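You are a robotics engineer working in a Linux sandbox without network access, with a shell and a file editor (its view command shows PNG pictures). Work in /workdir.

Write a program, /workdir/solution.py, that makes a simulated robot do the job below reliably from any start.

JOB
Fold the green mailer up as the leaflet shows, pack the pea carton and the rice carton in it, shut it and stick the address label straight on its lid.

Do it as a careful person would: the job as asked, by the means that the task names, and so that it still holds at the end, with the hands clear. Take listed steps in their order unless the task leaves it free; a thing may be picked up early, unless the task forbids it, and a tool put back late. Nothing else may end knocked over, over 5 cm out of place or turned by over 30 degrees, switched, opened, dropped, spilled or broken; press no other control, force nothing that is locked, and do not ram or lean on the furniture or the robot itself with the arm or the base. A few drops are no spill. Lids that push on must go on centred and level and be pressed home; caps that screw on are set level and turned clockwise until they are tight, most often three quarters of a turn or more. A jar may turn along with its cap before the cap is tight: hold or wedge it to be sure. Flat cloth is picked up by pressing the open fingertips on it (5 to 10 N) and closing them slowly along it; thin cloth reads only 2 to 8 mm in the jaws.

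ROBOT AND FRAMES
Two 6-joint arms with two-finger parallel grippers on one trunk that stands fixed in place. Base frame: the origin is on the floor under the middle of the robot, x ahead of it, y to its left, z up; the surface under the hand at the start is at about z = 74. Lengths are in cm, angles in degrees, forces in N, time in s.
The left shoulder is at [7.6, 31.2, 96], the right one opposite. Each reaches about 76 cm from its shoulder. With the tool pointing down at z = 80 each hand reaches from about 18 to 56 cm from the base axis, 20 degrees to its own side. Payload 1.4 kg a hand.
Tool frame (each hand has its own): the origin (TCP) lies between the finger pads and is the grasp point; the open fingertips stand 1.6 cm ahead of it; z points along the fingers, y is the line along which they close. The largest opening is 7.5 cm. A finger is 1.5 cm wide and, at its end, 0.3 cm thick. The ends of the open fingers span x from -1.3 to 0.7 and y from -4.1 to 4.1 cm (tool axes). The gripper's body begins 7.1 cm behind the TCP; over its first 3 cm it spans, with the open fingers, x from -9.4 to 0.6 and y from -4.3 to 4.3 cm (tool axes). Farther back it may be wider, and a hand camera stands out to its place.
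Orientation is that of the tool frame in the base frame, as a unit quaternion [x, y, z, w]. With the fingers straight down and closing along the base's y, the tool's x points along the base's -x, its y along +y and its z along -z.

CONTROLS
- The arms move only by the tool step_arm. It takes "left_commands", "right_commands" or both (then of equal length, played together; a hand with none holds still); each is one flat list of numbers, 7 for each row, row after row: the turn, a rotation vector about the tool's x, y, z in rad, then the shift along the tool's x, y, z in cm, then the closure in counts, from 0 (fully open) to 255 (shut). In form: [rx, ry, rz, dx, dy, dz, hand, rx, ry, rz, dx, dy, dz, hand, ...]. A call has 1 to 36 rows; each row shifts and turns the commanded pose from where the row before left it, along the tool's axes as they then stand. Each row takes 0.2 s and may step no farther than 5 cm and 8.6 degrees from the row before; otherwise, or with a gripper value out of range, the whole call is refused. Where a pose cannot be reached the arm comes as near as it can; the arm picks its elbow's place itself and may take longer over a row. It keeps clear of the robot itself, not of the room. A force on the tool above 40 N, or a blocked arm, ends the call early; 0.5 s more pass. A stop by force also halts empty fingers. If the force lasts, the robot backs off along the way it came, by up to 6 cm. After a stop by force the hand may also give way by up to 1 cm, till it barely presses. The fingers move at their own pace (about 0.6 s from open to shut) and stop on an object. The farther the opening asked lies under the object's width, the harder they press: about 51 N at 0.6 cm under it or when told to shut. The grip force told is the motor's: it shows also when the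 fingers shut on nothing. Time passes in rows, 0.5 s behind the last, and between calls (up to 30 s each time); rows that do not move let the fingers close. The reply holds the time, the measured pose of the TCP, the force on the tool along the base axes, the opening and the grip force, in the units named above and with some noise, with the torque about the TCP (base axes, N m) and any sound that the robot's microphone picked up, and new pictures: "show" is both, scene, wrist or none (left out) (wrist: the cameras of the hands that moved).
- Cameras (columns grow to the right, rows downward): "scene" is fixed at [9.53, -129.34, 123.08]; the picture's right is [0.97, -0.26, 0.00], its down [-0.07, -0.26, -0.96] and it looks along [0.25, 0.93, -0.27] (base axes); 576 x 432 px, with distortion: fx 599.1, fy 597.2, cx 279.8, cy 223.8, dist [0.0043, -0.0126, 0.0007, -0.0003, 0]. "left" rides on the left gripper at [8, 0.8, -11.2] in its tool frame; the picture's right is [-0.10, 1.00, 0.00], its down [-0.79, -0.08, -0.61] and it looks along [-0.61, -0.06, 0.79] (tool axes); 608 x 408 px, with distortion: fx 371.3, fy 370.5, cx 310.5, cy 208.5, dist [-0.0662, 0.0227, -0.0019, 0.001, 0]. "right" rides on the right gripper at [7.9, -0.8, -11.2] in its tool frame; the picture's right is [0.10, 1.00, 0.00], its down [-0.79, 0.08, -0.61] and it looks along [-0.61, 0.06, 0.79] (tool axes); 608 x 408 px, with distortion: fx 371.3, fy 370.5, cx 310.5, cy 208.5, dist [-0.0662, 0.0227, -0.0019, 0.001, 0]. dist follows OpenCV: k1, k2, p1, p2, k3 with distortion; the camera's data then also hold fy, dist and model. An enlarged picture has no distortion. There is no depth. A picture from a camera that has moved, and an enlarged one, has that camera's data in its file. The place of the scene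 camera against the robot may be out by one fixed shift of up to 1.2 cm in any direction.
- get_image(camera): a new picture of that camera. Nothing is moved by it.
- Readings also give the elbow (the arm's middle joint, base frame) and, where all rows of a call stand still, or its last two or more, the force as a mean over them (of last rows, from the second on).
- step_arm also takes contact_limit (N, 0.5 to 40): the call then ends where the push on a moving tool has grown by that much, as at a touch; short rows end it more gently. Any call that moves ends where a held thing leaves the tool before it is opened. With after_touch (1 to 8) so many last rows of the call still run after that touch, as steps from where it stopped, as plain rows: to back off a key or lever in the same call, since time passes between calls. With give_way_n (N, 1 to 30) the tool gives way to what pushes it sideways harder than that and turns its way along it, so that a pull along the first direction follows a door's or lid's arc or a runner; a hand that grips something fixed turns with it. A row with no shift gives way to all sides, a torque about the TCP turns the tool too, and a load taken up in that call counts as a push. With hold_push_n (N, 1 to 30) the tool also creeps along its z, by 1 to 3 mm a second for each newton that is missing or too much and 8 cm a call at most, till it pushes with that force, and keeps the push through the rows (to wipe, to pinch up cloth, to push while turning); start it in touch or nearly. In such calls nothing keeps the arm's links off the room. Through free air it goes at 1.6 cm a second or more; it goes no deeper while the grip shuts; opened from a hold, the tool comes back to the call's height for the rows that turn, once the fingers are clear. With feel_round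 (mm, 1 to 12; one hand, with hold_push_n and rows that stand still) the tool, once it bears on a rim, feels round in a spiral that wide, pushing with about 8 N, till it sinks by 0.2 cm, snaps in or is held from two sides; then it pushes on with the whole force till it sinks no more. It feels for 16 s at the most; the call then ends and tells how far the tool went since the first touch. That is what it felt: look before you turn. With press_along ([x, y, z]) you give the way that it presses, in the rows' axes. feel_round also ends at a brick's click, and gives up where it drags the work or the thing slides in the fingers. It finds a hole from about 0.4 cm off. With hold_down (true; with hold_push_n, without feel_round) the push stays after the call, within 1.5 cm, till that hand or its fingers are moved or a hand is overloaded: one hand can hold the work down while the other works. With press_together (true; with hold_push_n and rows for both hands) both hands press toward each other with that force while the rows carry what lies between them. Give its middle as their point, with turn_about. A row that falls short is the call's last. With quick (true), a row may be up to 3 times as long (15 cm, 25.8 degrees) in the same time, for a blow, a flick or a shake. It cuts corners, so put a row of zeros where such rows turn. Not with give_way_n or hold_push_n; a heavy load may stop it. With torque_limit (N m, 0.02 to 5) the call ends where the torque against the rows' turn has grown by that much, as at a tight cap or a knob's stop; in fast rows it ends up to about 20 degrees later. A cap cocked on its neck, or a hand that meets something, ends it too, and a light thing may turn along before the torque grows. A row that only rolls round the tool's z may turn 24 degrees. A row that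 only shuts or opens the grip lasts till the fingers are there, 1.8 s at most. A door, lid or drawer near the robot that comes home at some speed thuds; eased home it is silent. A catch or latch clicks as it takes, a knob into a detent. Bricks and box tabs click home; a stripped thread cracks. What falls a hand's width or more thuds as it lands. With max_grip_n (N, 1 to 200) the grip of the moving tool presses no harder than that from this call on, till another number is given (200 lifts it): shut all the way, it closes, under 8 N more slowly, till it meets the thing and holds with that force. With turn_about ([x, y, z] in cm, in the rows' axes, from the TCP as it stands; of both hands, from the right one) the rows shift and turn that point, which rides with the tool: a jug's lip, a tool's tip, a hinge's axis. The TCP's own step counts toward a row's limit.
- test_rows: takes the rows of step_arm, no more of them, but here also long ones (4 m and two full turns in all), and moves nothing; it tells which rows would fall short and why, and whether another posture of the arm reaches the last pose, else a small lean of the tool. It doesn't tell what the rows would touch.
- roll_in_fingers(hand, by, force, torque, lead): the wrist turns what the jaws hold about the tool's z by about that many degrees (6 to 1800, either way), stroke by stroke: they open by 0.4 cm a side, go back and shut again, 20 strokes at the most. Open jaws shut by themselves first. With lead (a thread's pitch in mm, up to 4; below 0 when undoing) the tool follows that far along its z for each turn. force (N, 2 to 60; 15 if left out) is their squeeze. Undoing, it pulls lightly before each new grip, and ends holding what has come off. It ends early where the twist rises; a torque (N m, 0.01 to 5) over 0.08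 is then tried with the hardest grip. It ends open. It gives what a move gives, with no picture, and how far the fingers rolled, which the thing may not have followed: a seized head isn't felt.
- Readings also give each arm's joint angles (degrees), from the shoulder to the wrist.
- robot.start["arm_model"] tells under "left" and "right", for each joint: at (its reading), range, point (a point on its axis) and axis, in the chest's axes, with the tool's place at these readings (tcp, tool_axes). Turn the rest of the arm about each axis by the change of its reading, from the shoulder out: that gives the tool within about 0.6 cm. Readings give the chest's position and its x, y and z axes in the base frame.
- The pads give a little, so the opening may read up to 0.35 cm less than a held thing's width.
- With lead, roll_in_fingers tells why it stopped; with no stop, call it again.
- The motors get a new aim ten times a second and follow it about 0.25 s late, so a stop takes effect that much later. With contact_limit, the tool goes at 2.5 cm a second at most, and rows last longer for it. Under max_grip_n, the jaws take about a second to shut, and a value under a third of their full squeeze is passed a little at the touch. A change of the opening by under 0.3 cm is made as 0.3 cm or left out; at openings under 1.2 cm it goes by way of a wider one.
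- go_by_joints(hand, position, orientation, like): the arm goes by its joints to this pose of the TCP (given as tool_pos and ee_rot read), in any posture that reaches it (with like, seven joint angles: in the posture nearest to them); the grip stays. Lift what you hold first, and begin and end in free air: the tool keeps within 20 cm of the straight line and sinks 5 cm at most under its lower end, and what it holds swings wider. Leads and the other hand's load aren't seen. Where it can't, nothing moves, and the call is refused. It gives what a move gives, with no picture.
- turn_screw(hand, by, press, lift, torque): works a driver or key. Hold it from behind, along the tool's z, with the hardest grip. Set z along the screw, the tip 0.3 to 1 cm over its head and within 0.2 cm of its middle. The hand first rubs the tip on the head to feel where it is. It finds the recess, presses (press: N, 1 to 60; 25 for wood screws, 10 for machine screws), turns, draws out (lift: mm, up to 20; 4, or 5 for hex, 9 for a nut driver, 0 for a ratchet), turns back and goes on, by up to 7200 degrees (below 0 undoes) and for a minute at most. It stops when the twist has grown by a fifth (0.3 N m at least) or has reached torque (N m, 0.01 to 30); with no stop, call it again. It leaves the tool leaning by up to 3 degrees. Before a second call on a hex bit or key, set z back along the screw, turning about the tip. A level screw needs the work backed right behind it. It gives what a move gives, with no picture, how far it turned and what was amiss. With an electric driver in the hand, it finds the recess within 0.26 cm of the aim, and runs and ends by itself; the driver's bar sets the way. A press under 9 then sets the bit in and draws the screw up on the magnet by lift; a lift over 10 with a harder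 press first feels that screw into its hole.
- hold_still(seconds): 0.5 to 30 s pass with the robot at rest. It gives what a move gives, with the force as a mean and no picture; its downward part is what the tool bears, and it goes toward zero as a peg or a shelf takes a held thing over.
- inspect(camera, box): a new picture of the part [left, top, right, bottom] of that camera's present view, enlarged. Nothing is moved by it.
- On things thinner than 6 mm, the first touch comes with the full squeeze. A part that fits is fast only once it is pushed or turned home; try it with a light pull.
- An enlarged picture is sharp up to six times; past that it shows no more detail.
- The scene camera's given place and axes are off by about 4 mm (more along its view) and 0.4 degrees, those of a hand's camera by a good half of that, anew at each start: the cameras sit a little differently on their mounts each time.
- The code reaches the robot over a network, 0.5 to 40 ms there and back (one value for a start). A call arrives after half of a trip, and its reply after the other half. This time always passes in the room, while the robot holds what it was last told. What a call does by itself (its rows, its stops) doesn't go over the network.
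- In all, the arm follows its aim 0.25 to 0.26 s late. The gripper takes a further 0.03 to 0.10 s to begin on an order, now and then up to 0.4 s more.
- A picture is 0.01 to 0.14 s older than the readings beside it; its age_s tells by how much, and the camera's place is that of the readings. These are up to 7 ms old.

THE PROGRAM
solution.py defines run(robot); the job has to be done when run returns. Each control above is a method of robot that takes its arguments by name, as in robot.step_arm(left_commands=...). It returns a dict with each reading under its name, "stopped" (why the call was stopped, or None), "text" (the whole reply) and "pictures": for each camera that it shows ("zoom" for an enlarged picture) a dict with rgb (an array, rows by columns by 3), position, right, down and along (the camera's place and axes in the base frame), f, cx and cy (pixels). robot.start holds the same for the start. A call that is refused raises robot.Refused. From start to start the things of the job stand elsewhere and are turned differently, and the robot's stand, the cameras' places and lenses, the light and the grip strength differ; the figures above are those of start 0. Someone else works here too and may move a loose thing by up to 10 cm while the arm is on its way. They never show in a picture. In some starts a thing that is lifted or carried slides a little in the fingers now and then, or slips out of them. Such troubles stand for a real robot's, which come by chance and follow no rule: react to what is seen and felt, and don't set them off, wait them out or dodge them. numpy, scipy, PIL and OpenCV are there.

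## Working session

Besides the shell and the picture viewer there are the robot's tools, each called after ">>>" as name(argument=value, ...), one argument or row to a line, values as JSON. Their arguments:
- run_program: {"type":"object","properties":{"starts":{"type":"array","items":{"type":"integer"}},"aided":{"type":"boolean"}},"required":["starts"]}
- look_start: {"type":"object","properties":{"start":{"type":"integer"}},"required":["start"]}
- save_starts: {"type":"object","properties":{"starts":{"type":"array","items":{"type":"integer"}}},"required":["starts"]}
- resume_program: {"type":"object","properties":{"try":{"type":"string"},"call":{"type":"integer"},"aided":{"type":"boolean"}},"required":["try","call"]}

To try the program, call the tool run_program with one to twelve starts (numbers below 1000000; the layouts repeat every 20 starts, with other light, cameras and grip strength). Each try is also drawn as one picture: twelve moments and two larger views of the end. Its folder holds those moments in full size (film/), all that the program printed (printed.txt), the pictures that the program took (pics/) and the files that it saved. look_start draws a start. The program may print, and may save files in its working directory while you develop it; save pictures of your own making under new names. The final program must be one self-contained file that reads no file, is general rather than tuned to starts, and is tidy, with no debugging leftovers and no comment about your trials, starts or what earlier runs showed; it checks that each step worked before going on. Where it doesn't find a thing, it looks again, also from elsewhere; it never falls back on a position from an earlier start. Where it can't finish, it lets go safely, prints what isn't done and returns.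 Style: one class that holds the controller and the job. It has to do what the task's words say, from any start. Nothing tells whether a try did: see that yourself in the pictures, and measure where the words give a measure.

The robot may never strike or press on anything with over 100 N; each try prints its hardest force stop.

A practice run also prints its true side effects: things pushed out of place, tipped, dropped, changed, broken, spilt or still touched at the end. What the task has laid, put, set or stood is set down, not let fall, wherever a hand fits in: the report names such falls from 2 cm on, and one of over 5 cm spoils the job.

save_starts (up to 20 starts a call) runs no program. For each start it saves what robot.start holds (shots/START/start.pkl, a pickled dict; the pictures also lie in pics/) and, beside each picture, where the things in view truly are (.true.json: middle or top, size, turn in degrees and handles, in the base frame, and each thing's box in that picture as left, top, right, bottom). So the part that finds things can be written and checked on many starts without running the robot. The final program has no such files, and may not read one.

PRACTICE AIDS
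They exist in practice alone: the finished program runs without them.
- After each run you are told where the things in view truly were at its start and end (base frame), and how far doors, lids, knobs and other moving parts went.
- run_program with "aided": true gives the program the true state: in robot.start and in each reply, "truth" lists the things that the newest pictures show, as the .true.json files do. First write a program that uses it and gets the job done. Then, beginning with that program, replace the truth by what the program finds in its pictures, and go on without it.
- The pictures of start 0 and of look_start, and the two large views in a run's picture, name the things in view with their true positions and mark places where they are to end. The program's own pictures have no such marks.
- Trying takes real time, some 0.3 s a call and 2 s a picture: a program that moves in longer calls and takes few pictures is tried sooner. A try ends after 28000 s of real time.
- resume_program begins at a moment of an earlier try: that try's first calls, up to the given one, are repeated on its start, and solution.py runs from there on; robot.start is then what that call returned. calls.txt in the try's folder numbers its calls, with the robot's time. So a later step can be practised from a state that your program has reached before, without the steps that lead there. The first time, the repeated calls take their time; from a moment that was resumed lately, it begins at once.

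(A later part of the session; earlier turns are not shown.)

>>> run_program(
  starts=[2],
  aided=true,
)

```text
start 2: the program ran to its end; ended at 0 s after 7 calls; force stops 0; side effects: none; picture: runs/002_start2/film.png
truly, at the start (base frame, cm): green mailer middle [48.4, -8.8, 74.1], turned -129.0 degrees; pea carton middle [51.5, 21.0, 76.3], turned -82.0 degrees; green mailer inside top [48.7, -9.1, 74.3], turned -129.0 degrees; rice carton middle [62.4, 22.0, 76.3], turned -89.0 degrees; address label middle [46.7, -54.3, 82.4], turned -76.0 degrees; green mailer right front ear middle [33.6, -13.2, 74.1], turned to -0.0 degrees (shut 90.0, open 0.0); green mailer right wall top middle [38.2, -21.2, 74.1], turned to 0.0 degrees (shut 90.0, open 0.0); green mailer right inner wall middle [36.4, -23.5, 74.1], turned to 0.0 degrees (shut 90.0, open 0.0); green mailer right outer wall middle [40.1, -18.9, 74.1], turned to 0.0 degrees (shut 90.0, open 0.0); green mailer front wall middle [41.6, -3.3, 74.1], turned to 0.0 degrees (shut 90.0, open 0.0); green mailer right back ear middle [47.0, -24.2, 74.1], turned to 0.0 degrees (shut 90.0, open 0.0); green mailer back wall middle [55.2, -14.4, 74.1], turned to -0.0 degrees (shut 90.0, open 0.0); green mailer right lid wing middle [55.0, -28.6, 74.1], turned to 0.0 degrees (shut 90.0, open 0.0); green mailer left front ear middle [49.7, 6.5, 74.1], turned to -0.0 degrees (shut 90.0, open 0.0); green mailer left outer wall middle [56.6, 1.2, 74.1], turned to 0.0 degrees (shut 90.0, open 0.0); green mailer lid middle [61.9, -19.9, 74.1], turned to 0.0 degrees (shut 90.0, open 0.0)
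truly, at the end (base frame, cm): green mailer middle [48.4, -8.8, 74.1], turned -129.0 degrees; pea carton middle [51.5, 21.0, 76.3], turned -82.0 degrees; green mailer inside top [48.7, -9.1, 74.3], turned -129.0 degrees; rice carton middle [62.4, 22.0, 76.3], turned -89.0 degrees; address label middle [46.7, -54.3, 82.4], turned -76.0 degrees; green mailer right front ear middle [33.6, -13.2, 74.1], turned to -0.0 degrees (shut 90.0, open 0.0); green mailer right wall top middle [38.2, -21.2, 74.1], turned to 0.0 degrees (shut 90.0, open 0.0); green mailer right inner wall middle [36.4, -23.5, 74.1], turned to 0.0 degrees (shut 90.0, open 0.0); green mailer right outer wall middle [40.1, -18.9, 74.1], turned to 0.0 degrees (shut 90.0, open 0.0); green mailer front wall middle [41.6, -3.3, 74.1], turned to 0.0 degrees (shut 90.0, open 0.0); green mailer right back ear middle [47.0, -24.2, 74.1], turned to 0.0 degrees (shut 90.0, open 0.0); green mailer back wall middle [55.2, -14.4, 74.1], turned to -0.0 degrees (shut 90.0, open 0.0); green mailer right lid wing middle [55.0, -28.6, 74.1], turned to 0.0 degrees (shut 90.0, open 0.0); green mailer left front ear middle [49.7, 6.5, 74.1], turned to -0.0 degrees (shut 90.0, open 0.0); green mailer left outer wall middle [56.6, 1.2, 74.1], turned to 0.0 degrees (shut 90.0, open 0.0); green mailer lid middle [61.9, -19.9, 74.1], turned to 0.0 degrees (shut 90.0, open 0.0)
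truly, parts that move: green mailer right front ear turns from 90 (shut) to 0 (open) degrees: -0 at the start, -0 to -0 on the way, -0 at the end; green mailer right wall top turns from 90 (shut) to 0 (open) degrees: 0 at the start, 0 to 0 on the way, 0 at the end; green mailer right inner wall turns from 90 (shut) to 0 (open) degrees: 0 at the start, 0 to 0 on the way, 0 at the end; green mailer right outer wall turns from 90 (shut) to 0 (open) degrees: 0 at the start, 0 to 0 on the way, 0 at the end; green mailer front wall turns from 90 (shut) to 0 (open) degrees: 0 at the start, 0 to 0 on the way, 0 at the end; green mailer right back ear turns from 90 (shut) to 0 (open) degrees: 0 at the start, 0 to 0 on the way, 0 at the end; green mailer back wall turns from 90 (shut) to 0 (open) degrees: -0 at the start, -0 to -0 on the way, -0 at the end; green mailer right lid wing turns from 90 (shut) to 0 (open) degrees: 0 at the start, 0 to 0 on the way, 0 at the end
[{"name": "green mailer", "centre": [48.4, -8.8, 74.1], "size": [20.6, 12.3, 0.3], "yaw": -129.0, "tilt": 0, "foot_top_z": [74.0, 74.3]}, {"name": "pea carton", "centre": [51.5, 21.0, 76.3], "size": [
['Refused', 'start']
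2.55 times; it has an f, cx and cy of its own (435, 576, 3) {'position': array([ 10.17, -97.6 , 117.31]), 'right': array([ 0.8866, -0.4625,  0.    ]), 'down': array([-0.151 , -0.2894, -0.9452]), 'along': array([ 0.4371,  0.8381, -0.3264]), 'f': 1525.6, 'cx': -178.9, 'cy': 316.9, 'age_s': 0.093}
5.42 times; it has an f, cx and cy of its own (435, 576, 3) {'position': array([ 10.17, -97.6 , 117.31]), 'right': array([ 0.8866, -0.4625,  0.    ]), 'down': array([-0.151 , -0.2894, -0.9452]), 'along': array([ 0.4371,  0.8381, -0.3264]), 'f': 3247.4, 'cx': -512.9, 'cy': 619.0, 'age_s': 0.103}
4.82 times; it has an f, cx and cy of its own (435, 576, 3) {'position': array([ 10.17, -97.6 , 117.31]), 'right': array([ 0.8866, -0.4625,  0.    ]), 'down': array([-0.151 , -0.2894, -0.9452]), 'along': array([ 0.4371,  0.8381, -0.3264]), 'f': 2884.9, 'cx': -869.4, 'cy': 550.3, 'age_s': 0.113}
5.23 times; it has an f, cx and cy of its own (435, 576, 3) {'position': array([ 10.17, -97.6 , 117.31]), 'right': array([ 0.8866, -0.4625,  0.    ]), 'down': array([-0.151 , -0.2894, -0.9452]), 'along': array([ 0.4371,  0.8381, -0.3264]), 'f': 3135.6, 'cx': -419.9, 'cy': 342.5, 'age_s': 0.066}
4.82 times; it has an f, cx and cy of its own (435, 576, 3) {'position': array([ 10.17, -97.6 , 117.31]), 'right': array([ 0.8866, -0.4625,  0.    ]), 'down': array([-0.151 , -0.2894, -0.9452]), 'along': array([ 0.4371,  0.8381, -0.3264]), 'f': 2884.9, 'cx': -844.9, 'cy': 308.6, 'age_s': 0.076}
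3.03 times; it has an f, cx and cy of its own (435, 576, 3) {'position': array([ 10.17, -97.6 , 117.31]), 'right': array([ 0.8866, -0.4625,  0.    ]), 'down': array([-0.151 , -0.2894, -0.9452]), 'along': array([ 0.4371,  0.8381, -0.3264]), 'f': 1816.2, 'cx': -212.9, 'cy': 122.7, 'age_s': 0.096}
2.06 times; it has an f, cx and cy of its own (435, 576, 3) {'position': array([ 10.17, -97.6 , 117.31]), 'right': array([ 0.8866, -0.4625,  0.    ]), 'down': array([-0.151 , -0.2894, -0.9452]), 'along': array([ 0.4371,  0.8381, -0.3264]), 'f': 1232.6, 'cx': 287.4, 'cy': 91.3, 'age_s': 0.116}
```

```bash
cd /workdir; ls -R runs/002_start2 | head -50; cat runs/002_start2/calls.txt; python3 -c "
from PIL import Image
import glob
f=sorted(glob.glob('runs/002_start2/pics/*zoom*.png'))
W=Image.new('RGB',(576*3,435*2))
for i,g in enumerate(f[1:7]): W.paste(Image.open(g),(576*(i%3),435*(i//3)))
W.save('/tmp/a.png')
"
```

```text
runs/002_start2:
calls.txt
film
film.png
pics
printed.txt
solution.py

runs/002_start2/film:
00_0s.png
01_0s.png
02_0s.png
03_0s.png
04_0s.png
05_0s.png
06_0s.png
07_0s.png
08_0s.png
09_0s.png
10_0s.png
11_0s.png

runs/002_start2/pics:
000_left.json
000_left.png
000_right.json
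000_right.png
000_scene.json
000_scene.png
001_zoom.json
001_zoom.png
002_zoom.json
002_zoom.png
003_zoom.json
003_zoom.png
004_zoom.json
004_zoom.png
005_zoom.json
005_zoom.png
006_zoom.json
006_zoom.png
007_zoom.json
007_zoom.png
1 0.0 s inspect
2 0.0 s inspect
3 0.1 s inspect
4 0.1 s inspect
5 0.1 s inspect
6 0.1 s inspect
7 0.1 s inspect
```

View /tmp/a.png

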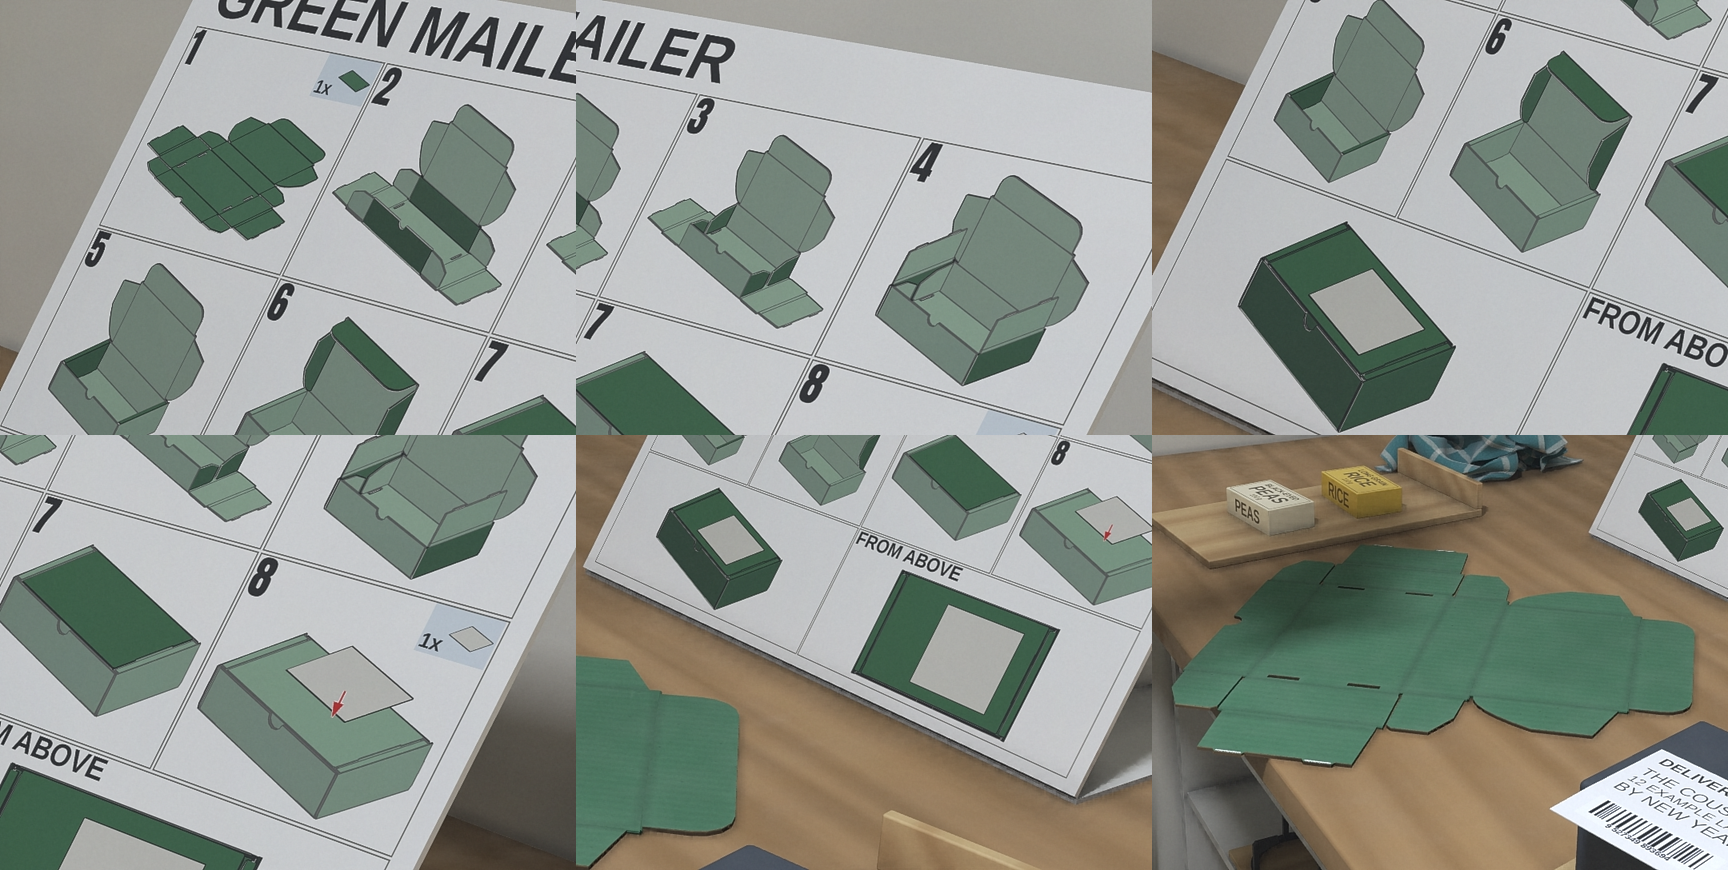

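```bash
cd /workdir; cat > solution.py <<'EOF'
import json, pickle
import numpy as np
def run(robot):
    T={}
    for t in robot.start['truth']: T[t['name']]=t
    out=[]
    for x in (120,190,260):
        for y in (140,200,260):
            r=robot.inspect(camera='scene',box=[x,y,x+96,y+72])
            out.append(r['pictures']['zoom'])
            for t in r['truth']: T[t['name']]=t
    for b in ([110,90,250,200],[270,40,430,160],[60,260,230,410],[350,0,490,100]):
        r=robot.inspect(camera='scene',box=b)
        out.append(r['pictures']['zoom'])
        for t in r['truth']: T[t['name']]=t
    pickle.dump((out,T),open('z.pkl','wb'))
    print(r.keys())
EOF
```

```text
(no output)
```

>>> run_program(
  starts=[8],
  aided=true,
)

```text
start 8: the program ran to its end; ended at 0 s after 13 calls; force stops 0; side effects: none; picture: runs/003_start8/film.png
truly, at the start (base frame, cm): green mailer middle [37.6, 8.3, 74.1], turned -75.0 degrees; pea carton middle [43.3, 40.2, 76.3], turned 82.0 degrees; green mailer inside top [38.0, 8.4, 74.3], turned -75.0 degrees; rice carton middle [32.5, 42.3, 76.3], turned 75.0 degrees; address label middle [29.2, -31.1, 82.4], turned -91.0 degrees; label feeder middle [32.9, -31.2, 78.6], turned -91.0 degrees; parcel label board middle [37.8, -31.3, 75.9], turned -91.0 degrees; parcel goods board middle [37.9, 41.3, 75.9], turned 79.0 degrees; green mailer left inner wall middle [32.8, 26.6, 74.1], turned to 0.0 degrees (shut 90.0, open 0.0); green mailer right inner wall middle [42.4, -10.0, 74.1], turned to 0.0 degrees (shut 90.0, open 0.0); green mailer left wall top middle [33.5, 23.8, 74.1], turned to 0.0 degrees (shut 90.0, open 0.0); green mailer right front ear middle [32.4, -6.2, 74.1], turned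 to -0.0 degrees (shut 90.0, open 0.0); green mailer right wall top middle [41.7, -7.1, 74.1], turned to 0.0 degrees (shut 90.0, open 0.0); green mailer left front ear middle [26.0, 18.4, 74.1], turned to -0.0 degrees (shut 90.0, open 0.0); green mailer left outer wall middle [34.3, 20.9, 74.1], turned to 0.0 degrees (shut 90.0, open 0.0); green mailer right outer wall middle [40.9, -4.2, 74.1], turned to 0.0 degrees (shut 90.0, open 0.0)
truly, at the end (base frame, cm): green mailer middle [37.6, 8.3, 74.1], turned -75.0 degrees; pea carton middle [43.3, 40.2, 76.3], turned 82.0 degrees; green mailer inside top [38.0, 8.4, 74.3], turned -75.0 degrees; rice carton middle [32.5, 42.3, 76.3], turned 75.0 degrees; address label middle [29.2, -31.1, 82.4], turned -91.0 degrees; label feeder middle [32.9, -31.2, 78.6], turned -91.0 degrees; parcel label board middle [37.8, -31.3, 75.9], turned -91.0 degrees; parcel goods board middle [37.9, 41.3, 75.9], turned 79.0 degrees; green mailer left inner wall middle [32.8, 26.6, 74.1], turned to 0.0 degrees (shut 90.0, open 0.0); green mailer right inner wall middle [42.4, -10.0, 74.1], turned to 0.0 degrees (shut 90.0, open 0.0); green mailer left wall top middle [33.5, 23.8, 74.1], turned to 0.0 degrees (shut 90.0, open 0.0); green mailer right front ear middle [32.4, -6.2, 74.1], turned to -0.0 degrees (shut 90.0, open 0.0); green mailer right wall top middle [41.7, -7.1, 74.1], turned to 0.0 degrees (shut 90.0, open 0.0); green mailer left front ear middle [26.0, 18.4, 74.1], turned to -0.0 degrees (shut 90.0, open 0.0); green mailer left outer wall middle [34.3, 20.9, 74.1], turned to 0.0 degrees (shut 90.0, open 0.0); green mailer right outer wall middle [40.9, -4.2, 74.1], turned to 0.0 degrees (shut 90.0, open 0.0)
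truly, parts that move: green mailer left inner wall turns from 90 (shut) to 0 (open) degrees: 0 at the start, 0 to 0 on the way, 0 at the end; green mailer right inner wall turns from 90 (shut) to 0 (open) degrees: 0 at the start, 0 to 0 on the way, 0 at the end; green mailer left wall top turns from 90 (shut) to 0 (open) degrees: 0 at the start, 0 to 0 on the way, 0 at the end; green mailer right front ear turns from 90 (shut) to 0 (open) degrees: -0 at the start, -0 to -0 on the way, -0 at the end; green mailer right wall top turns from 90 (shut) to 0 (open) degrees: 0 at the start, 0 to 0 on the way, 0 at the end; green mailer left front ear turns from 90 (shut) to 0 (open) degrees: -0 at the start, -0 to -0 on the way, -0 at the end; green mailer left outer wall turns from 90 (shut) to 0 (open) degrees: 0 at the start, 0 to 0 on the way, 0 at the end; green mailer right outer wall turns from 90 (shut) to 0 (open) degrees: 0 at the start, 0 to 0 on the way, 0 at the end
dict_keys(['stopped', 'text', '4.10 times; it has an f, cx and cy of its own', 'truth', 'pictures'])
```

```bash
cd /workdir; mkdir -p tools; cat > tools/ortho0.py <<'EOF'
import pickle,numpy as np,cv2
out,T=pickle.load(open('runs/003_start8/z.pkl','rb'))
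m=T['green mailer']; a=np.radians(m['yaw']+90); c=np.array(m['centre'])
R=np.array([[np.cos(a),-np.sin(a),0],[np.sin(a),np.cos(a),0],[0,0,1]])
for n,t in T.items():
    if 'moves' in t:
        print(n, 'c',np.round(R.T@(np.array(t['centre'])-c),1),'piv',np.round(R.T@(np.array(t['pivot'])-c),1),'ax',np.round(R.T@np.array(t['axis']),1),t['shut_open'],[np.round(R.T@(np.array(h)-c),1) for h in t.get('handles',[])])
    else: print(t)
S=24
xs=np.arange(32,-14,-1/S); ys=np.arange(24,-24,-1/S)
X,Y=np.meshgrid(xs,ys,indexing='ij')
P=np.stack([X,Y,np.zeros_like(X)+0.2],-1)@R.T+c
acc=np.zeros(X.shape+(3,)); w=np.zeros(X.shape)
for p in out[:9]:
    d=P-p['position']; z=d@p['along']
    u=(p['f']*(d@p['right'])/z+p['cx']).astype('f4'); v=(p['f']*(d@p['down'])/z+p['cy']).astype('f4')
    h,wd=p['rgb'].shape[:2]
    ok=(u>1)&(u<wd-2)&(v>1)&(v<h-2)
    acc+=cv2.remap(p['rgb'],u,v,cv2.INTER_LINEAR)*ok[...,None]; w+=ok
im=(acc/np.maximum(w,1)[...,None])
im=np.clip(im*1.5,0,255).astype('u1')
for x in range(-12,32,2):
    r=int((32-x)*S); cv2.line(im,(0,r),(15,r),(255,255,255)); cv2.putText(im,str(x),(16,r+4),0,0.4,(255,255,255))
for y in range(-22,24,2):
    r=int((24-y)*S); cv2.line(im,(r,0),(r,15),(255,255,255)); cv2.putText(im,str(y),(r-6,28),0,0.4,(255,255,255))
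cv2.imwrite('/tmp/a.png',im[...,::-1])
W=np.vstack([np.hstack([out[9]['rgb'][:430],out[10]['rgb'][:430]]),np.hstack([out[11]['rgb'][:430],out[12]['rgb'][:430]])])
cv2.imwrite('/tmp/b.png',W[...,::-1])
EOF
python3 tools/ortho0.py
```

```text
{'name': 'green mailer', 'centre': [37.6, 8.3, 74.1], 'size': [20.6, 12.3, 0.3], 'yaw': -75.0, 'tilt': 0, 'foot_top_z': [74.0, 74.3]}
{'name': 'pea carton', 'centre': [43.3, 40.2, 76.3], 'size': [9.5, 5.4, 2.8], 'yaw': 82.0, 'tilt': 0, 'foot_top_z': [74.9, 77.7]}
{'name': 'green mailer inside', 'top': [38.0, 8.4, 74.3], 'size': [16.2, 9.6], 'yaw': -75.0}
{'name': 'rice carton', 'centre': [32.5, 42.3, 76.3], 'size': [9.5, 5.4, 2.8], 'yaw': 75.0, 'tilt': 0, 'foot_top_z': [74.9, 77.7]}
{'name': 'address label', 'centre': [29.2, -31.1, 82.4], 'size': [10.0, 9.2, 0.0], 'yaw': -91.0, 'tilt': 0, 'foot_top_z': [82.3, 82.5]}
{'name': 'label feeder', 'centre': [32.9, -31.2, 78.6], 'size': [12.0, 11.8, 7.5], 'yaw': -91.0, 'tilt': 0, 'foot_top_z': [74.9, 82.4]}
{'name': 'parcel label board', 'centre': [37.8, -31.3, 75.9], 'size': [17.0, 32.0, 3.9], 'yaw': -91.0, 'tilt': 0, 'foot_top_z': [74.0, 77.9]}
{'name': 'parcel goods board', 'centre': [37.9, 41.3, 75.9], 'size': [17.0, 32.0, 3.9], 'yaw': 79.0, 'tilt': 0, 'foot_top_z': [74.0, 77.9]}
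green mailer left inner wall c [ 0.1 18.9  0. ] piv [ 0.1 16.3  0. ] ax [ 1. -0.  0.] [90.0, 0.0] [array([ 0.1, 20.8,  0. ])]
green mailer right inner wall c [ -0.1 -18.9   0. ] piv [ -0.1 -16.2   0. ] ax [-1.  0.  0.] [90.0, 0.0] [array([ -0.1, -20.7,   0. ])]
green mailer left wall top c [ 0.1 16.   0. ] piv [ 0.1 15.7  0. ] ax [ 1. -0.  0.] [90.0, 0.0] []
green mailer right front ear c [ -8.8 -12.7   0. ] piv [-8.9 -9.9  0. ] ax [-1.  0.  0.] [90.0, 0.0] [array([ -8.3, -14.9,   0. ])]
green mailer right wall top c [ -0.  -15.9   0. ] piv [ -0.  -15.6   0. ] ax [-1.  0.  0.] [90.0, 0.0] []
green mailer left front ear c [-8.6 12.8  0. ] piv [-8.8 10.   0. ] ax [ 1. -0.  0.] [90.0, 0.0] [array([-8.2, 15. ,  0. ])]
green mailer left outer wall c [ 0.1 13.   0. ] piv [ 0.1 10.3  0. ] ax [ 1. -0.  0.] [90.0, 0.0] []
green mailer right outer wall c [ -0.  -12.9   0. ] piv [ -0.1 -10.3   0. ] ax [-1.  0.  0.] [90.0, 0.0] []
```

View /tmp/a.png

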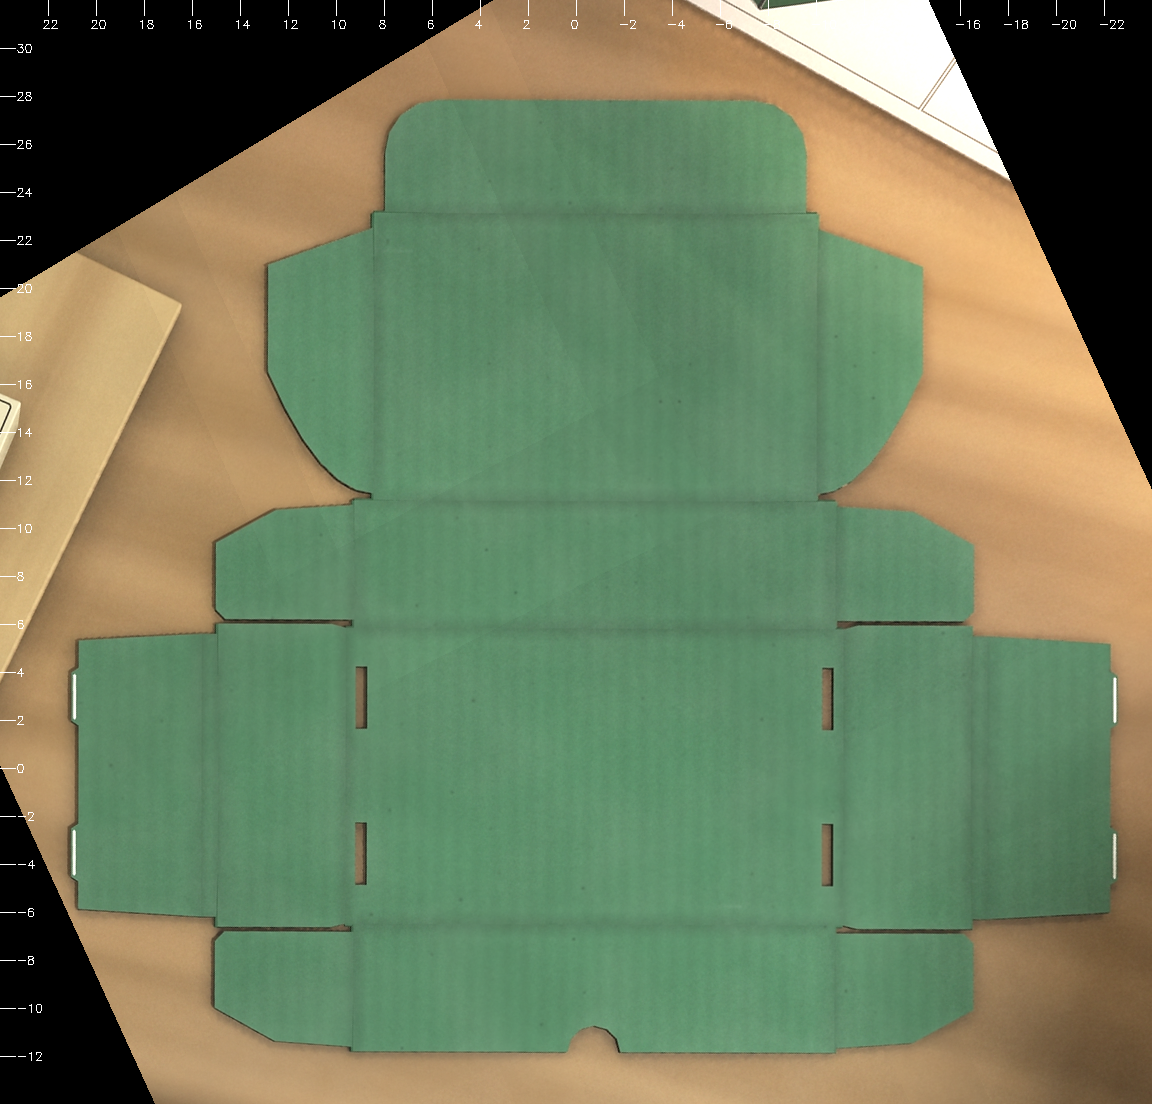

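```bash
cd /workdir; cat > tools/lib0.py <<'EOF'
import json, pickle, time
import numpy as np, cv2
from scipy.spatial.transform import Rotation as Rot
np.set_printoptions(precision=2, suppress=True, linewidth=160)
DOWN=np.diag([-1.,1,-1])
def rz(a): return Rot.from_euler('z',a,degrees=True).as_matrix()
def ry(a): return Rot.from_euler('y',a,degrees=True).as_matrix()
def rx(a): return Rot.from_euler('x',a,degrees=True).as_matrix()
class C:
    def __init__(s,robot):
        s.robot=robot; s.r=robot.start
        s.cmd={h:s.pose(h) for h in ('left','right')}
        s.grip={h:int(round(255*(1-s.r[h+'_width']/7.5))) for h in ('left','right')}
        s.T={}; s.upd(robot.start)
    def upd(s,r):
        for t in r.get('truth',[]) or []: s.T[t['name']]=t
    def pose(s,h): return np.array(s.r[h+'_tool_pos'],float), Rot.from_quat(s.r[h+'_ee_rot']).as_matrix()
    def rows(s,h,way,step=2.5,turn=6):
        p,R=s.cmd[h]; out=[]; g=s.grip[h]
        for w in way:
            p1=np.array(w[0],float); R1=w[1]; g=w[2] if len(w)>2 and w[2] is not None else g
            rv=Rot.from_matrix(R.T@R1).as_rotvec()
            n=w[3] if len(w)>3 else 1
            n=int(max(n,np.ceil(np.linalg.norm(p1-p)/step),np.ceil(np.degrees(np.linalg.norm(rv))/turn)))
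            d=(p1-p)/n
            for i in range(n):
                out.append(list(rv/n)+list(R.T@d)+[g]); R=R@Rot.from_rotvec(rv/n).as_matrix()
            p=p1;R=R1
        s.cmd[h]=(p,R); s.grip[h]=g
        return out
    def go(s,left=None,right=None,step=2.5,turn=6,show='none',**kw):
        rs={h:s.rows(h,w,step,turn) for h,w in (('left',left),('right',right)) if w}
        n=max(len(v) for v in rs.values())
        for h in rs: rs[h]+= [[0]*6+[s.grip[h]]]*(n-len(rs[h]))
        for i in range(0,n,36):
            a={h+'_commands':[float(x) for r in v[i:i+36] for x in r] for h,v in rs.items()}
            s.r=s.robot.step_arm(show=show if i+36>=n else 'none',**a,**kw); s.upd(s.r)
            if s.r['stopped']: print('STOP',s.r['stopped']); break
        return s.r
    def err(s,h):
        p,R=s.pose(h); pc,Rc=s.cmd[h]
        return p-pc, np.degrees(Rot.from_matrix(R@Rc.T).as_rotvec())
    def zoom(s,P,size,cam='scene'):
        c=s.robot.start['pictures'][cam] if 'scene' in s.robot.start['pictures'] else s.scene
        d=np.array(P)-c['position']; z=d@c['along']
        u=c['f']*(d@c['right'])/z+c['cx']; v=c['f']*(d@c['down'])/z+c['cy']; w=c['f']*size/z/2
        u=np.clip(u,w,576-w); v=np.clip(v,.75*w,432-.75*w)
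        r=s.robot.inspect(camera=cam,box=[int(max(0,u-w)),int(max(0,v-.75*w)),int(min(576,u+w)),int(min(432,v+.75*w))]); s.upd(r)
        return r['pictures']['zoom']
EOF
cat tools/lib0.py > solution.py; cat >> solution.py <<'EOF'
def run(robot):
    c=C(robot); out=[]
    h='right'
    for i in range(3):
        t=time.time(); c.go(right=[(*c.cmd[h],0,3)]); print(c.err(h),time.time()-t)
    print(c.r['text'])
    P=np.array([40,-25,92.])
    cam=robot.start['pictures']['scene']['position']
    d=P-cam; az=np.degrees(np.arctan2(d[1],d[0])); el=np.degrees(np.arctan2(-d[2],np.hypot(*d[:2])))
    for yaw,g in ((0,0),(0,255),(45,255),(90,255),(90,0),(-45,0),(-90,0),(-90,255)):
        R=rz(az-90)@rx(-el)@rz(yaw)@DOWN
        t=time.time(); c.go(right=[(P,R,g),(P,R,g,3)]); print(yaw,c.err(h),c.r['right_joint angles'],c.r['right_wrist_force'],c.r['clock'],time.time()-t)
        z=c.zoom(P-R[:,2]*9,36); out.append((z,c.pose(h),g))
        z=c.zoom(P-R[:,2]*3,17); out.append((z,c.pose(h),g))
    print(c.r['text'])
    pickle.dump(out,open('z.pkl','wb'))
EOF
```

```text
(no output)
```

>>> run_program(
  starts=[2],
)

```text
start 2: the program ran to its end; ended at 25 s after 27 calls; force stops 0; side effects: none; picture: runs/004_start2/film.png
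truly, at the start (base frame, cm): green mailer middle [48.4, -8.8, 74.1], turned -129.0 degrees; pea carton middle [51.5, 21.0, 76.3], turned -82.0 degrees; green mailer inside top [48.7, -9.1, 74.3], turned -129.0 degrees; rice carton middle [62.4, 22.0, 76.3], turned -89.0 degrees; address label middle [46.7, -54.3, 82.4], turned -76.0 degrees; green mailer right front ear middle [33.6, -13.2, 74.1], turned to -0.0 degrees (shut 90.0, open 0.0); green mailer right wall top middle [38.2, -21.2, 74.1], turned to 0.0 degrees (shut 90.0, open 0.0); green mailer right inner wall middle [36.4, -23.5, 74.1], turned to 0.0 degrees (shut 90.0, open 0.0); green mailer right outer wall middle [40.1, -18.9, 74.1], turned to 0.0 degrees (shut 90.0, open 0.0); green mailer front wall middle [41.6, -3.3, 74.1], turned to 0.0 degrees (shut 90.0, open 0.0); green mailer right back ear middle [47.0, -24.2, 74.1], turned to 0.0 degrees (shut 90.0, open 0.0); green mailer back wall middle [55.2, -14.4, 74.1], turned to -0.0 degrees (shut 90.0, open 0.0); green mailer right lid wing middle [55.0, -28.6, 74.1], turned to 0.0 degrees (shut 90.0, open 0.0); green mailer left front ear middle [49.7, 6.5, 74.1], turned to -0.0 degrees (shut 90.0, open 0.0); green mailer left outer wall middle [56.6, 1.2, 74.1], turned to 0.0 degrees (shut 90.0, open 0.0); green mailer lid middle [61.9, -19.9, 74.1], turned to 0.0 degrees (shut 90.0, open 0.0)
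truly, at the end (base frame, cm): green mailer middle [48.4, -8.8, 74.1], turned -129.0 degrees; pea carton middle [51.5, 21.0, 76.3], turned -82.0 degrees; green mailer inside top [48.7, -9.1, 74.3], turned -129.0 degrees; rice carton middle [62.4, 22.0, 76.3], turned -89.0 degrees; address label middle [46.7, -54.3, 82.4], turned -76.0 degrees; green mailer right inner wall middle [36.4, -23.5, 74.1], turned to 0.0 degrees (shut 90.0, open 0.0); green mailer right wall top middle [38.2, -21.2, 74.1], turned to 0.0 degrees (shut 90.0, open 0.0); green mailer right outer wall middle [40.1, -18.9, 74.1], turned to 0.0 degrees (shut 90.0, open 0.0); green mailer right back ear middle [47.0, -24.2, 74.1], turned to 0.0 degrees (shut 90.0, open 0.0); green mailer right front ear middle [33.6, -13.2, 74.1], turned to -0.0 degrees (shut 90.0, open 0.0); green mailer right lid wing middle [55.0, -28.6, 74.1], turned to 0.0 degrees (shut 90.0, open 0.0); green mailer back wall middle [55.2, -14.4, 74.1], turned to -0.0 degrees (shut 90.0, open 0.0); green mailer front wall middle [41.6, -3.3, 74.1], turned to 0.0 degrees (shut 90.0, open 0.0); green mailer lid middle [61.9, -19.9, 74.1], turned to 0.0 degrees (shut 90.0, open 0.0); label feeder middle [50.3, -53.4, 78.6], turned -76.0 degrees; green mailer tuck flap middle [68.3, -25.1, 74.1], turned to -0.0 degrees (shut 90.0, open 0.0)
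truly, parts that move: green mailer right front ear turns from 90 (shut) to 0 (open) degrees: -0 at the start, -0 to -0 on the way, -0 at the end; green mailer right wall top turns from 90 (shut) to 0 (open) degrees: 0 at the start, 0 to 0 on the way, 0 at the end; green mailer right inner wall turns from 90 (shut) to 0 (open) degrees: 0 at the start, 0 to 0 on the way, 0 at the end; green mailer right outer wall turns from 90 (shut) to 0 (open) degrees: 0 at the start, 0 to 0 on the way, 0 at the end; green mailer front wall turns from 90 (shut) to 0 (open) degrees: 0 at the start, 0 to 0 on the way, 0 at the end; green mailer right back ear turns from 90 (shut) to 0 (open) degrees: 0 at the start, 0 to 0 on the way, 0 at the end; green mailer back wall turns from 90 (shut) to 0 (open) degrees: -0 at the start, -0 to -0 on the way, -0 at the end; green mailer right lid wing turns from 90 (shut) to 0 (open) degrees: 0 at the start, 0 to 0 on the way, 0 at the end
ght_tool_pos: [30.13, -14.35, 99.67]
right_ee_rot: [-0.001, 1.0, 0.006, 0.003]
right_wrist_force: [-0.5, -0.8, 0.3]
right_mean force: [-0.39, -0.15, -0.24]
right_ft_torque: [0.03, -0.02, -0.03]
right_width: 7.5
right_grasp_force: 0.2
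right_joint angles: [28.5, 11.2, 0.0, 88.4, 79.8, 89.6, 28.5]
right_elbow: [12.3, -26.6, 121.9]
right joints allow a turn about the tool's z of: [90.0, -150.0]
chest position: [-0.01, -0.02, 96.01]
chest axes: [[1.0, 0.0, 0.0], [0.0, 1.0, 0.0], [0.0, 0.0, 1.0]]
0 (array([-0.08,  0.09,  0.14]), array([ 0.21, -0.43,  0.56])) [11.6, 33.9, 0.0, 75.7, 80.0, 104.7, 34.6] [-4.0, -0.5, -0.5] 5.9 2.111276626586914
0 (array([-0.11,  0.03,  0.2 ]), array([ 0.13, -0.22,  0.31])) [11.5, 34.1, 0.0, 75.4, 80.3, 104.8, 34.8] [-2.3, -0.2, -0.2] 7.8 1.7358167171478271
45 (array([ 0.05, -0.22,  0.32]), array([ 0.03, -0.78, -0.5 ])) [15.5, 36.3, 0.0, 73.7, 80.6, 104.1, -5.2] [-0.1, 0.3, 0.3] 10.6 1.995603084564209
90 (array([ 0.02, -0.23, -0.2 ]), array([-0.59,  0.71, -0.22])) [19.7, 34.5, 0.0, 79.4, 79.3, 103.4, -46.3] [3.4, 0.5, 0.4] 13.3 1.6967694759368896
90 (array([ 0.03, -0.23, -0.23]), array([-0.36,  0.57, -0.28])) [19.6, 34.2, 0.0, 79.7, 78.9, 103.3, -46.4] [1.0, -0.8, 0.2] 15.1 1.369023323059082
-45 (array([-0.12,  0.09, -0.19]), array([0.11, 0.76, 0.35])) [8.9, 28.4, 0.0, 83.2, 78.5, 105.1, 77.0] [3.6, 0.3, 0.9] 20.8 3.5151865482330322
-90 (array([ 0.05, -0.13, -0.25]), array([0.69, 2.12, 5.03])) [9.1, 21.9, 0.0, 91.6, 76.6, 105.1, 117.4] [3.3, 0.3, 0.4] 23.0 1.6965579986572266
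-90 (array([ 0.08, -0.12, -0.23]), array([0.66, 1.96, 5.06])) [9.1, 21.9, 0.0, 91.7, 76.5, 105.1, 117.4] [3.3, 0.3, 1.2] 24.7 1.0156354904174805
clock: 24.7
left_tool_pos: [28.07, 43.71, 101.78]
left_ee_rot: [-0.004, 1.0, 0.007, -0.001]
left_wrist_force: [0.2, -0.1, -0.4]
left_mean force: [0.16, 0.05, -0.01]
left_ft_torque: [0.02, 0.01, 0.01]
left_width: 7.5
left_grasp_force: 0.0
left_joint angles: [-27.0, 5.9, 0.0, 89.7, 84.1, 90.7, -26.6]
left_elbow: [10.2, 32.11, 122.28]
right_tool_pos: [40.08, -25.12, 91.77]
right_ee_rot: [0.794, 0.588, -0.136, 0.078]
right_wrist_force: [3.3, 0.3, 1.2]
right_mean force: [3.21, 0.53, 0.53]
right_ft_torque: [-0.04, 0.02, 0.05]
right_width: 0.0
right_grasp_force: 40.7
right_joint angles: [9.1, 21.9, 0.0, 91.7, 76.5, 105.1, 117.4]
right_elbow: [17.69, -28.12, 120.52]
right joints allow a turn about the tool's z of: [0.0, -240.0]
chest position: [-0.01, -0.02, 96.01]
chest axes: [[1.0, 0.0, 0.0], [0.0, 1.0, 0.0], [0.0, 0.0, 1.0]]
```

```bash
cd /workdir; cat > tools/grip.py <<'EOF'
import pickle,numpy as np,cv2
out=pickle.load(open('runs/004_start2/z.pkl','rb'))
ims=[]
for k,(z,(p,R),g) in enumerate(out):
    if k//2 not in (1,3,4,7): continue
    im=(255*(z['rgb']/255.)**0.6).astype('u1').copy()
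    im=cv2.resize(im,None,fx=1,fy=1)
    def pr(q):
        d=p+R@np.array(q,float)-z['position']; w=d@z['along']
        return int(round(z['f']*(d@z['right'])/w+z['cx'])),int(round(z['f']*(d@z['down'])/w+z['cy']))
    for ax,col in ((0,(255,0,0)),(1,(0,255,0)),(2,(0,0,255))):
        for t in range(-20 if ax==2 else -10,11 if ax<2 else 3,1):
            q=[0,0,0];q[ax]=t; cv2.circle(im,pr(q),2 if t%5==0 else 1,col,-1)
    ims.append(cv2.resize(im,(576,432)))
W=np.vstack([np.hstack([ims[0],ims[2],ims[6]]),np.hstack([ims[1],ims[3],ims[5]])])
cv2.imwrite('/tmp/a.png',W[...,::-1])
EOF
python3 tools/grip.py; head -5 runs/004_start2/printed.txt
```

```text
(array([0.01, 0.  , 0.  ]), array([0., 0., 0.])) 0.7535214424133301
(array([0.01, 0.  , 0.  ]), array([0., 0., 0.])) 0.823500394821167
(array([0.01, 0.  , 0.  ]), array([0., 0., 0.])) 0.8518052101135254
clock: 3.4
left_tool_pos: [28.07, 43.71, 101.78]
```

View /tmp/a.png

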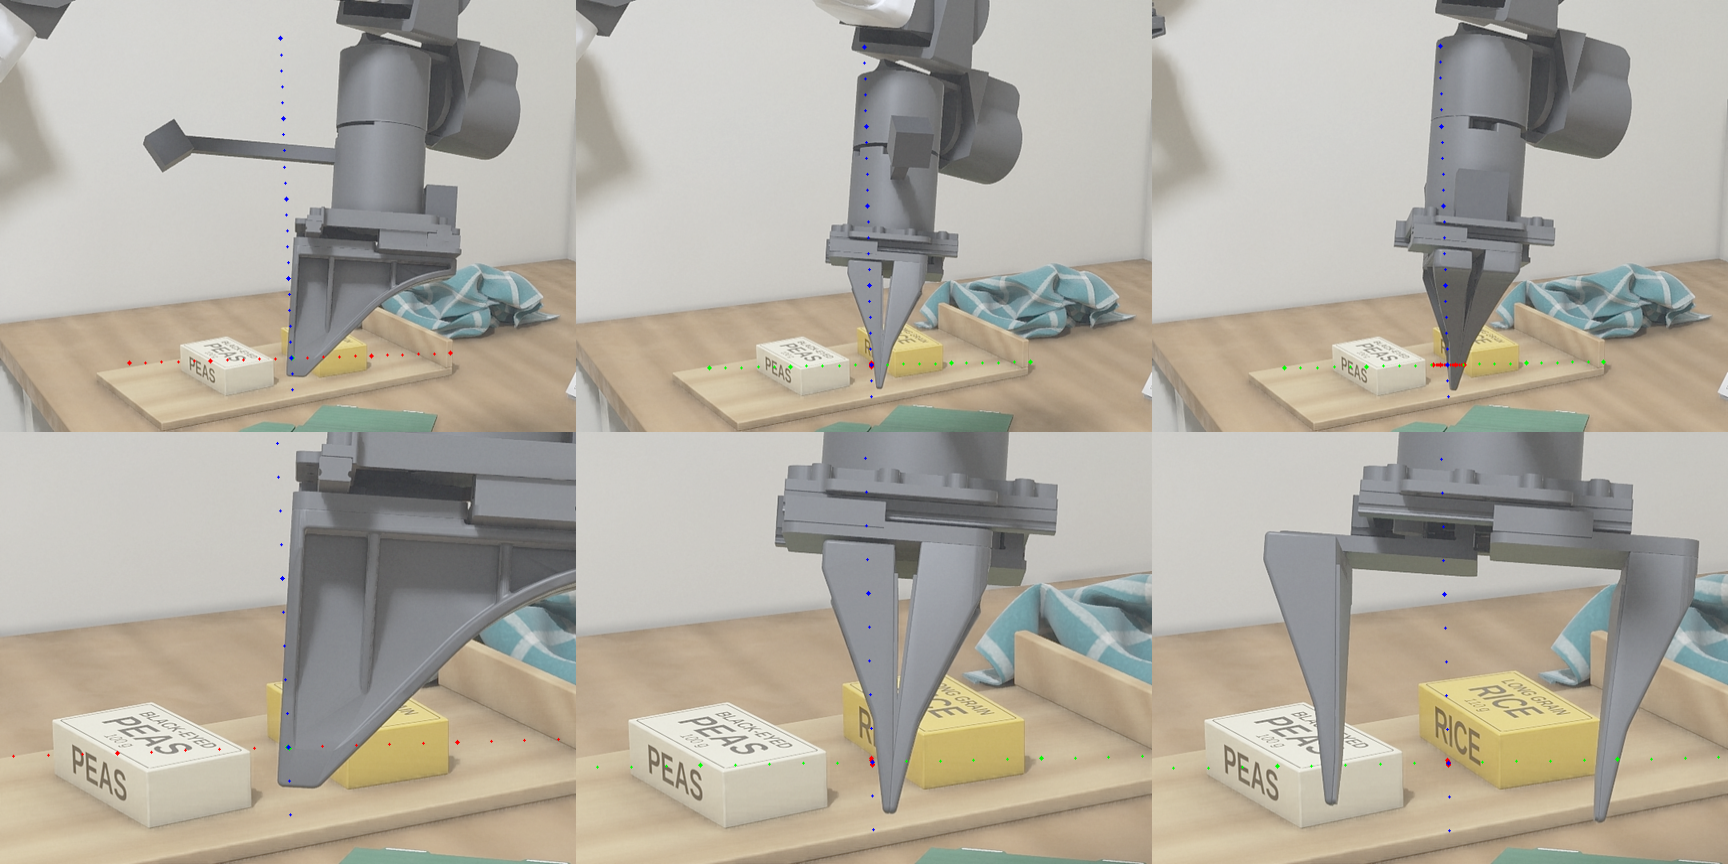

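```bash
cd /workdir; cat >> tools/lib0.py <<'EOF'
    def frame(s):
        m=s.T['green mailer']; s.phi=m['yaw']+90; s.o=np.array([m['centre'][0],m['centre'][1],74.]); s.M=rz(s.phi)
    def W(s,u,v,z): return s.o+s.M@np.array([u,v,z],float)
    def tip(s,q,R,g=255,off=(0,0,1.6),n=1):
        R=s.M@R
        return (s.W(*q)-R@np.array(off,float),R,g,n)
    def where(s,h,off=(0,0,1.6)):
        p,R=s.pose(h); return s.M.T@(p+R@np.array(off,float)-s.o)
    def angles(s):
        return {n[13:]:round(t['now']) for n,t in s.T.items() if 'now' in t and abs(t['now'])>0.5}
    def snap(s,tag,q=(0,0,3),size=45):
        z=s.zoom(s.W(*q),size); m=s.T['green mailer']
        print(tag,'t',s.clock() ,s.angles(),m['centre'],m['yaw'],m['tilt'])
        im=z['rgb'].copy(); cv2.putText(im,tag,(5,20),0,0.7,(255,255,0),2)
        s.snaps=getattr(s,'snaps',[])+[cv2.resize(im,(576,432))]
    def clock(s): return s.r.get('clock')
    def sheet(s,name='sheet.png',cols=3):
        ims=list(s.snaps)
        while len(ims)%cols: ims.append(ims[0]*0)
        cv2.imwrite(name,np.vstack([np.hstack(ims[i:i+cols]) for i in range(0,len(ims),cols)])[...,::-1])
EOF
cat tools/lib0.py > solution.py; cat >> solution.py <<'EOF'
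def run(robot):
    c=C(robot); c.frame()
    RL=rz(-30)@DOWN
    RR=rx(35)@DOWN
    g=170; off=(0,-1.25,1.6)
    c.go(left=[c.tip((0,5,15),RL),c.tip((0,2,2),RL)],right=[c.tip((0,-24,12),RR,g,off),c.tip((0,-23.5,2),RR,g,off)])
    print(c.where('left'),c.where('right',off),c.r['right_width'])
    c.go(left=[c.tip((0,2,-1.0),RL,n=6)],right=[c.tip((0,-23.5,-0.6),RR,g,off,n=6)])
    print(c.where('left'),c.r['left_wrist_force'],c.where('right',off),c.r['right_wrist_force'])
    c.snap('down',(0,-19,2),18)
    for v in (-22,-21.3,-20.6):
        c.go(right=[c.tip((0,v,-0.5),RR,g,off,n=4)])
        print(v,c.where('right',off),c.r['right_wrist_force'])
    c.snap('push',(0,-19,2),18)
    for z in (0.5,1.2,2.0):
        c.go(right=[c.tip((0,-20.6+0.2*z,z),RR,g,off,n=4)])
        print(z,c.where('right',off),c.r['right_wrist_force'])
        c.snap('lift',(0,-19,2),18)
    c.go(right=[c.tip((0,-18,2),RR,g,off,n=4)])
    c.snap('in',(0,-19,2),25)
    c.sheet()
EOF
```

```text
(no output)
```

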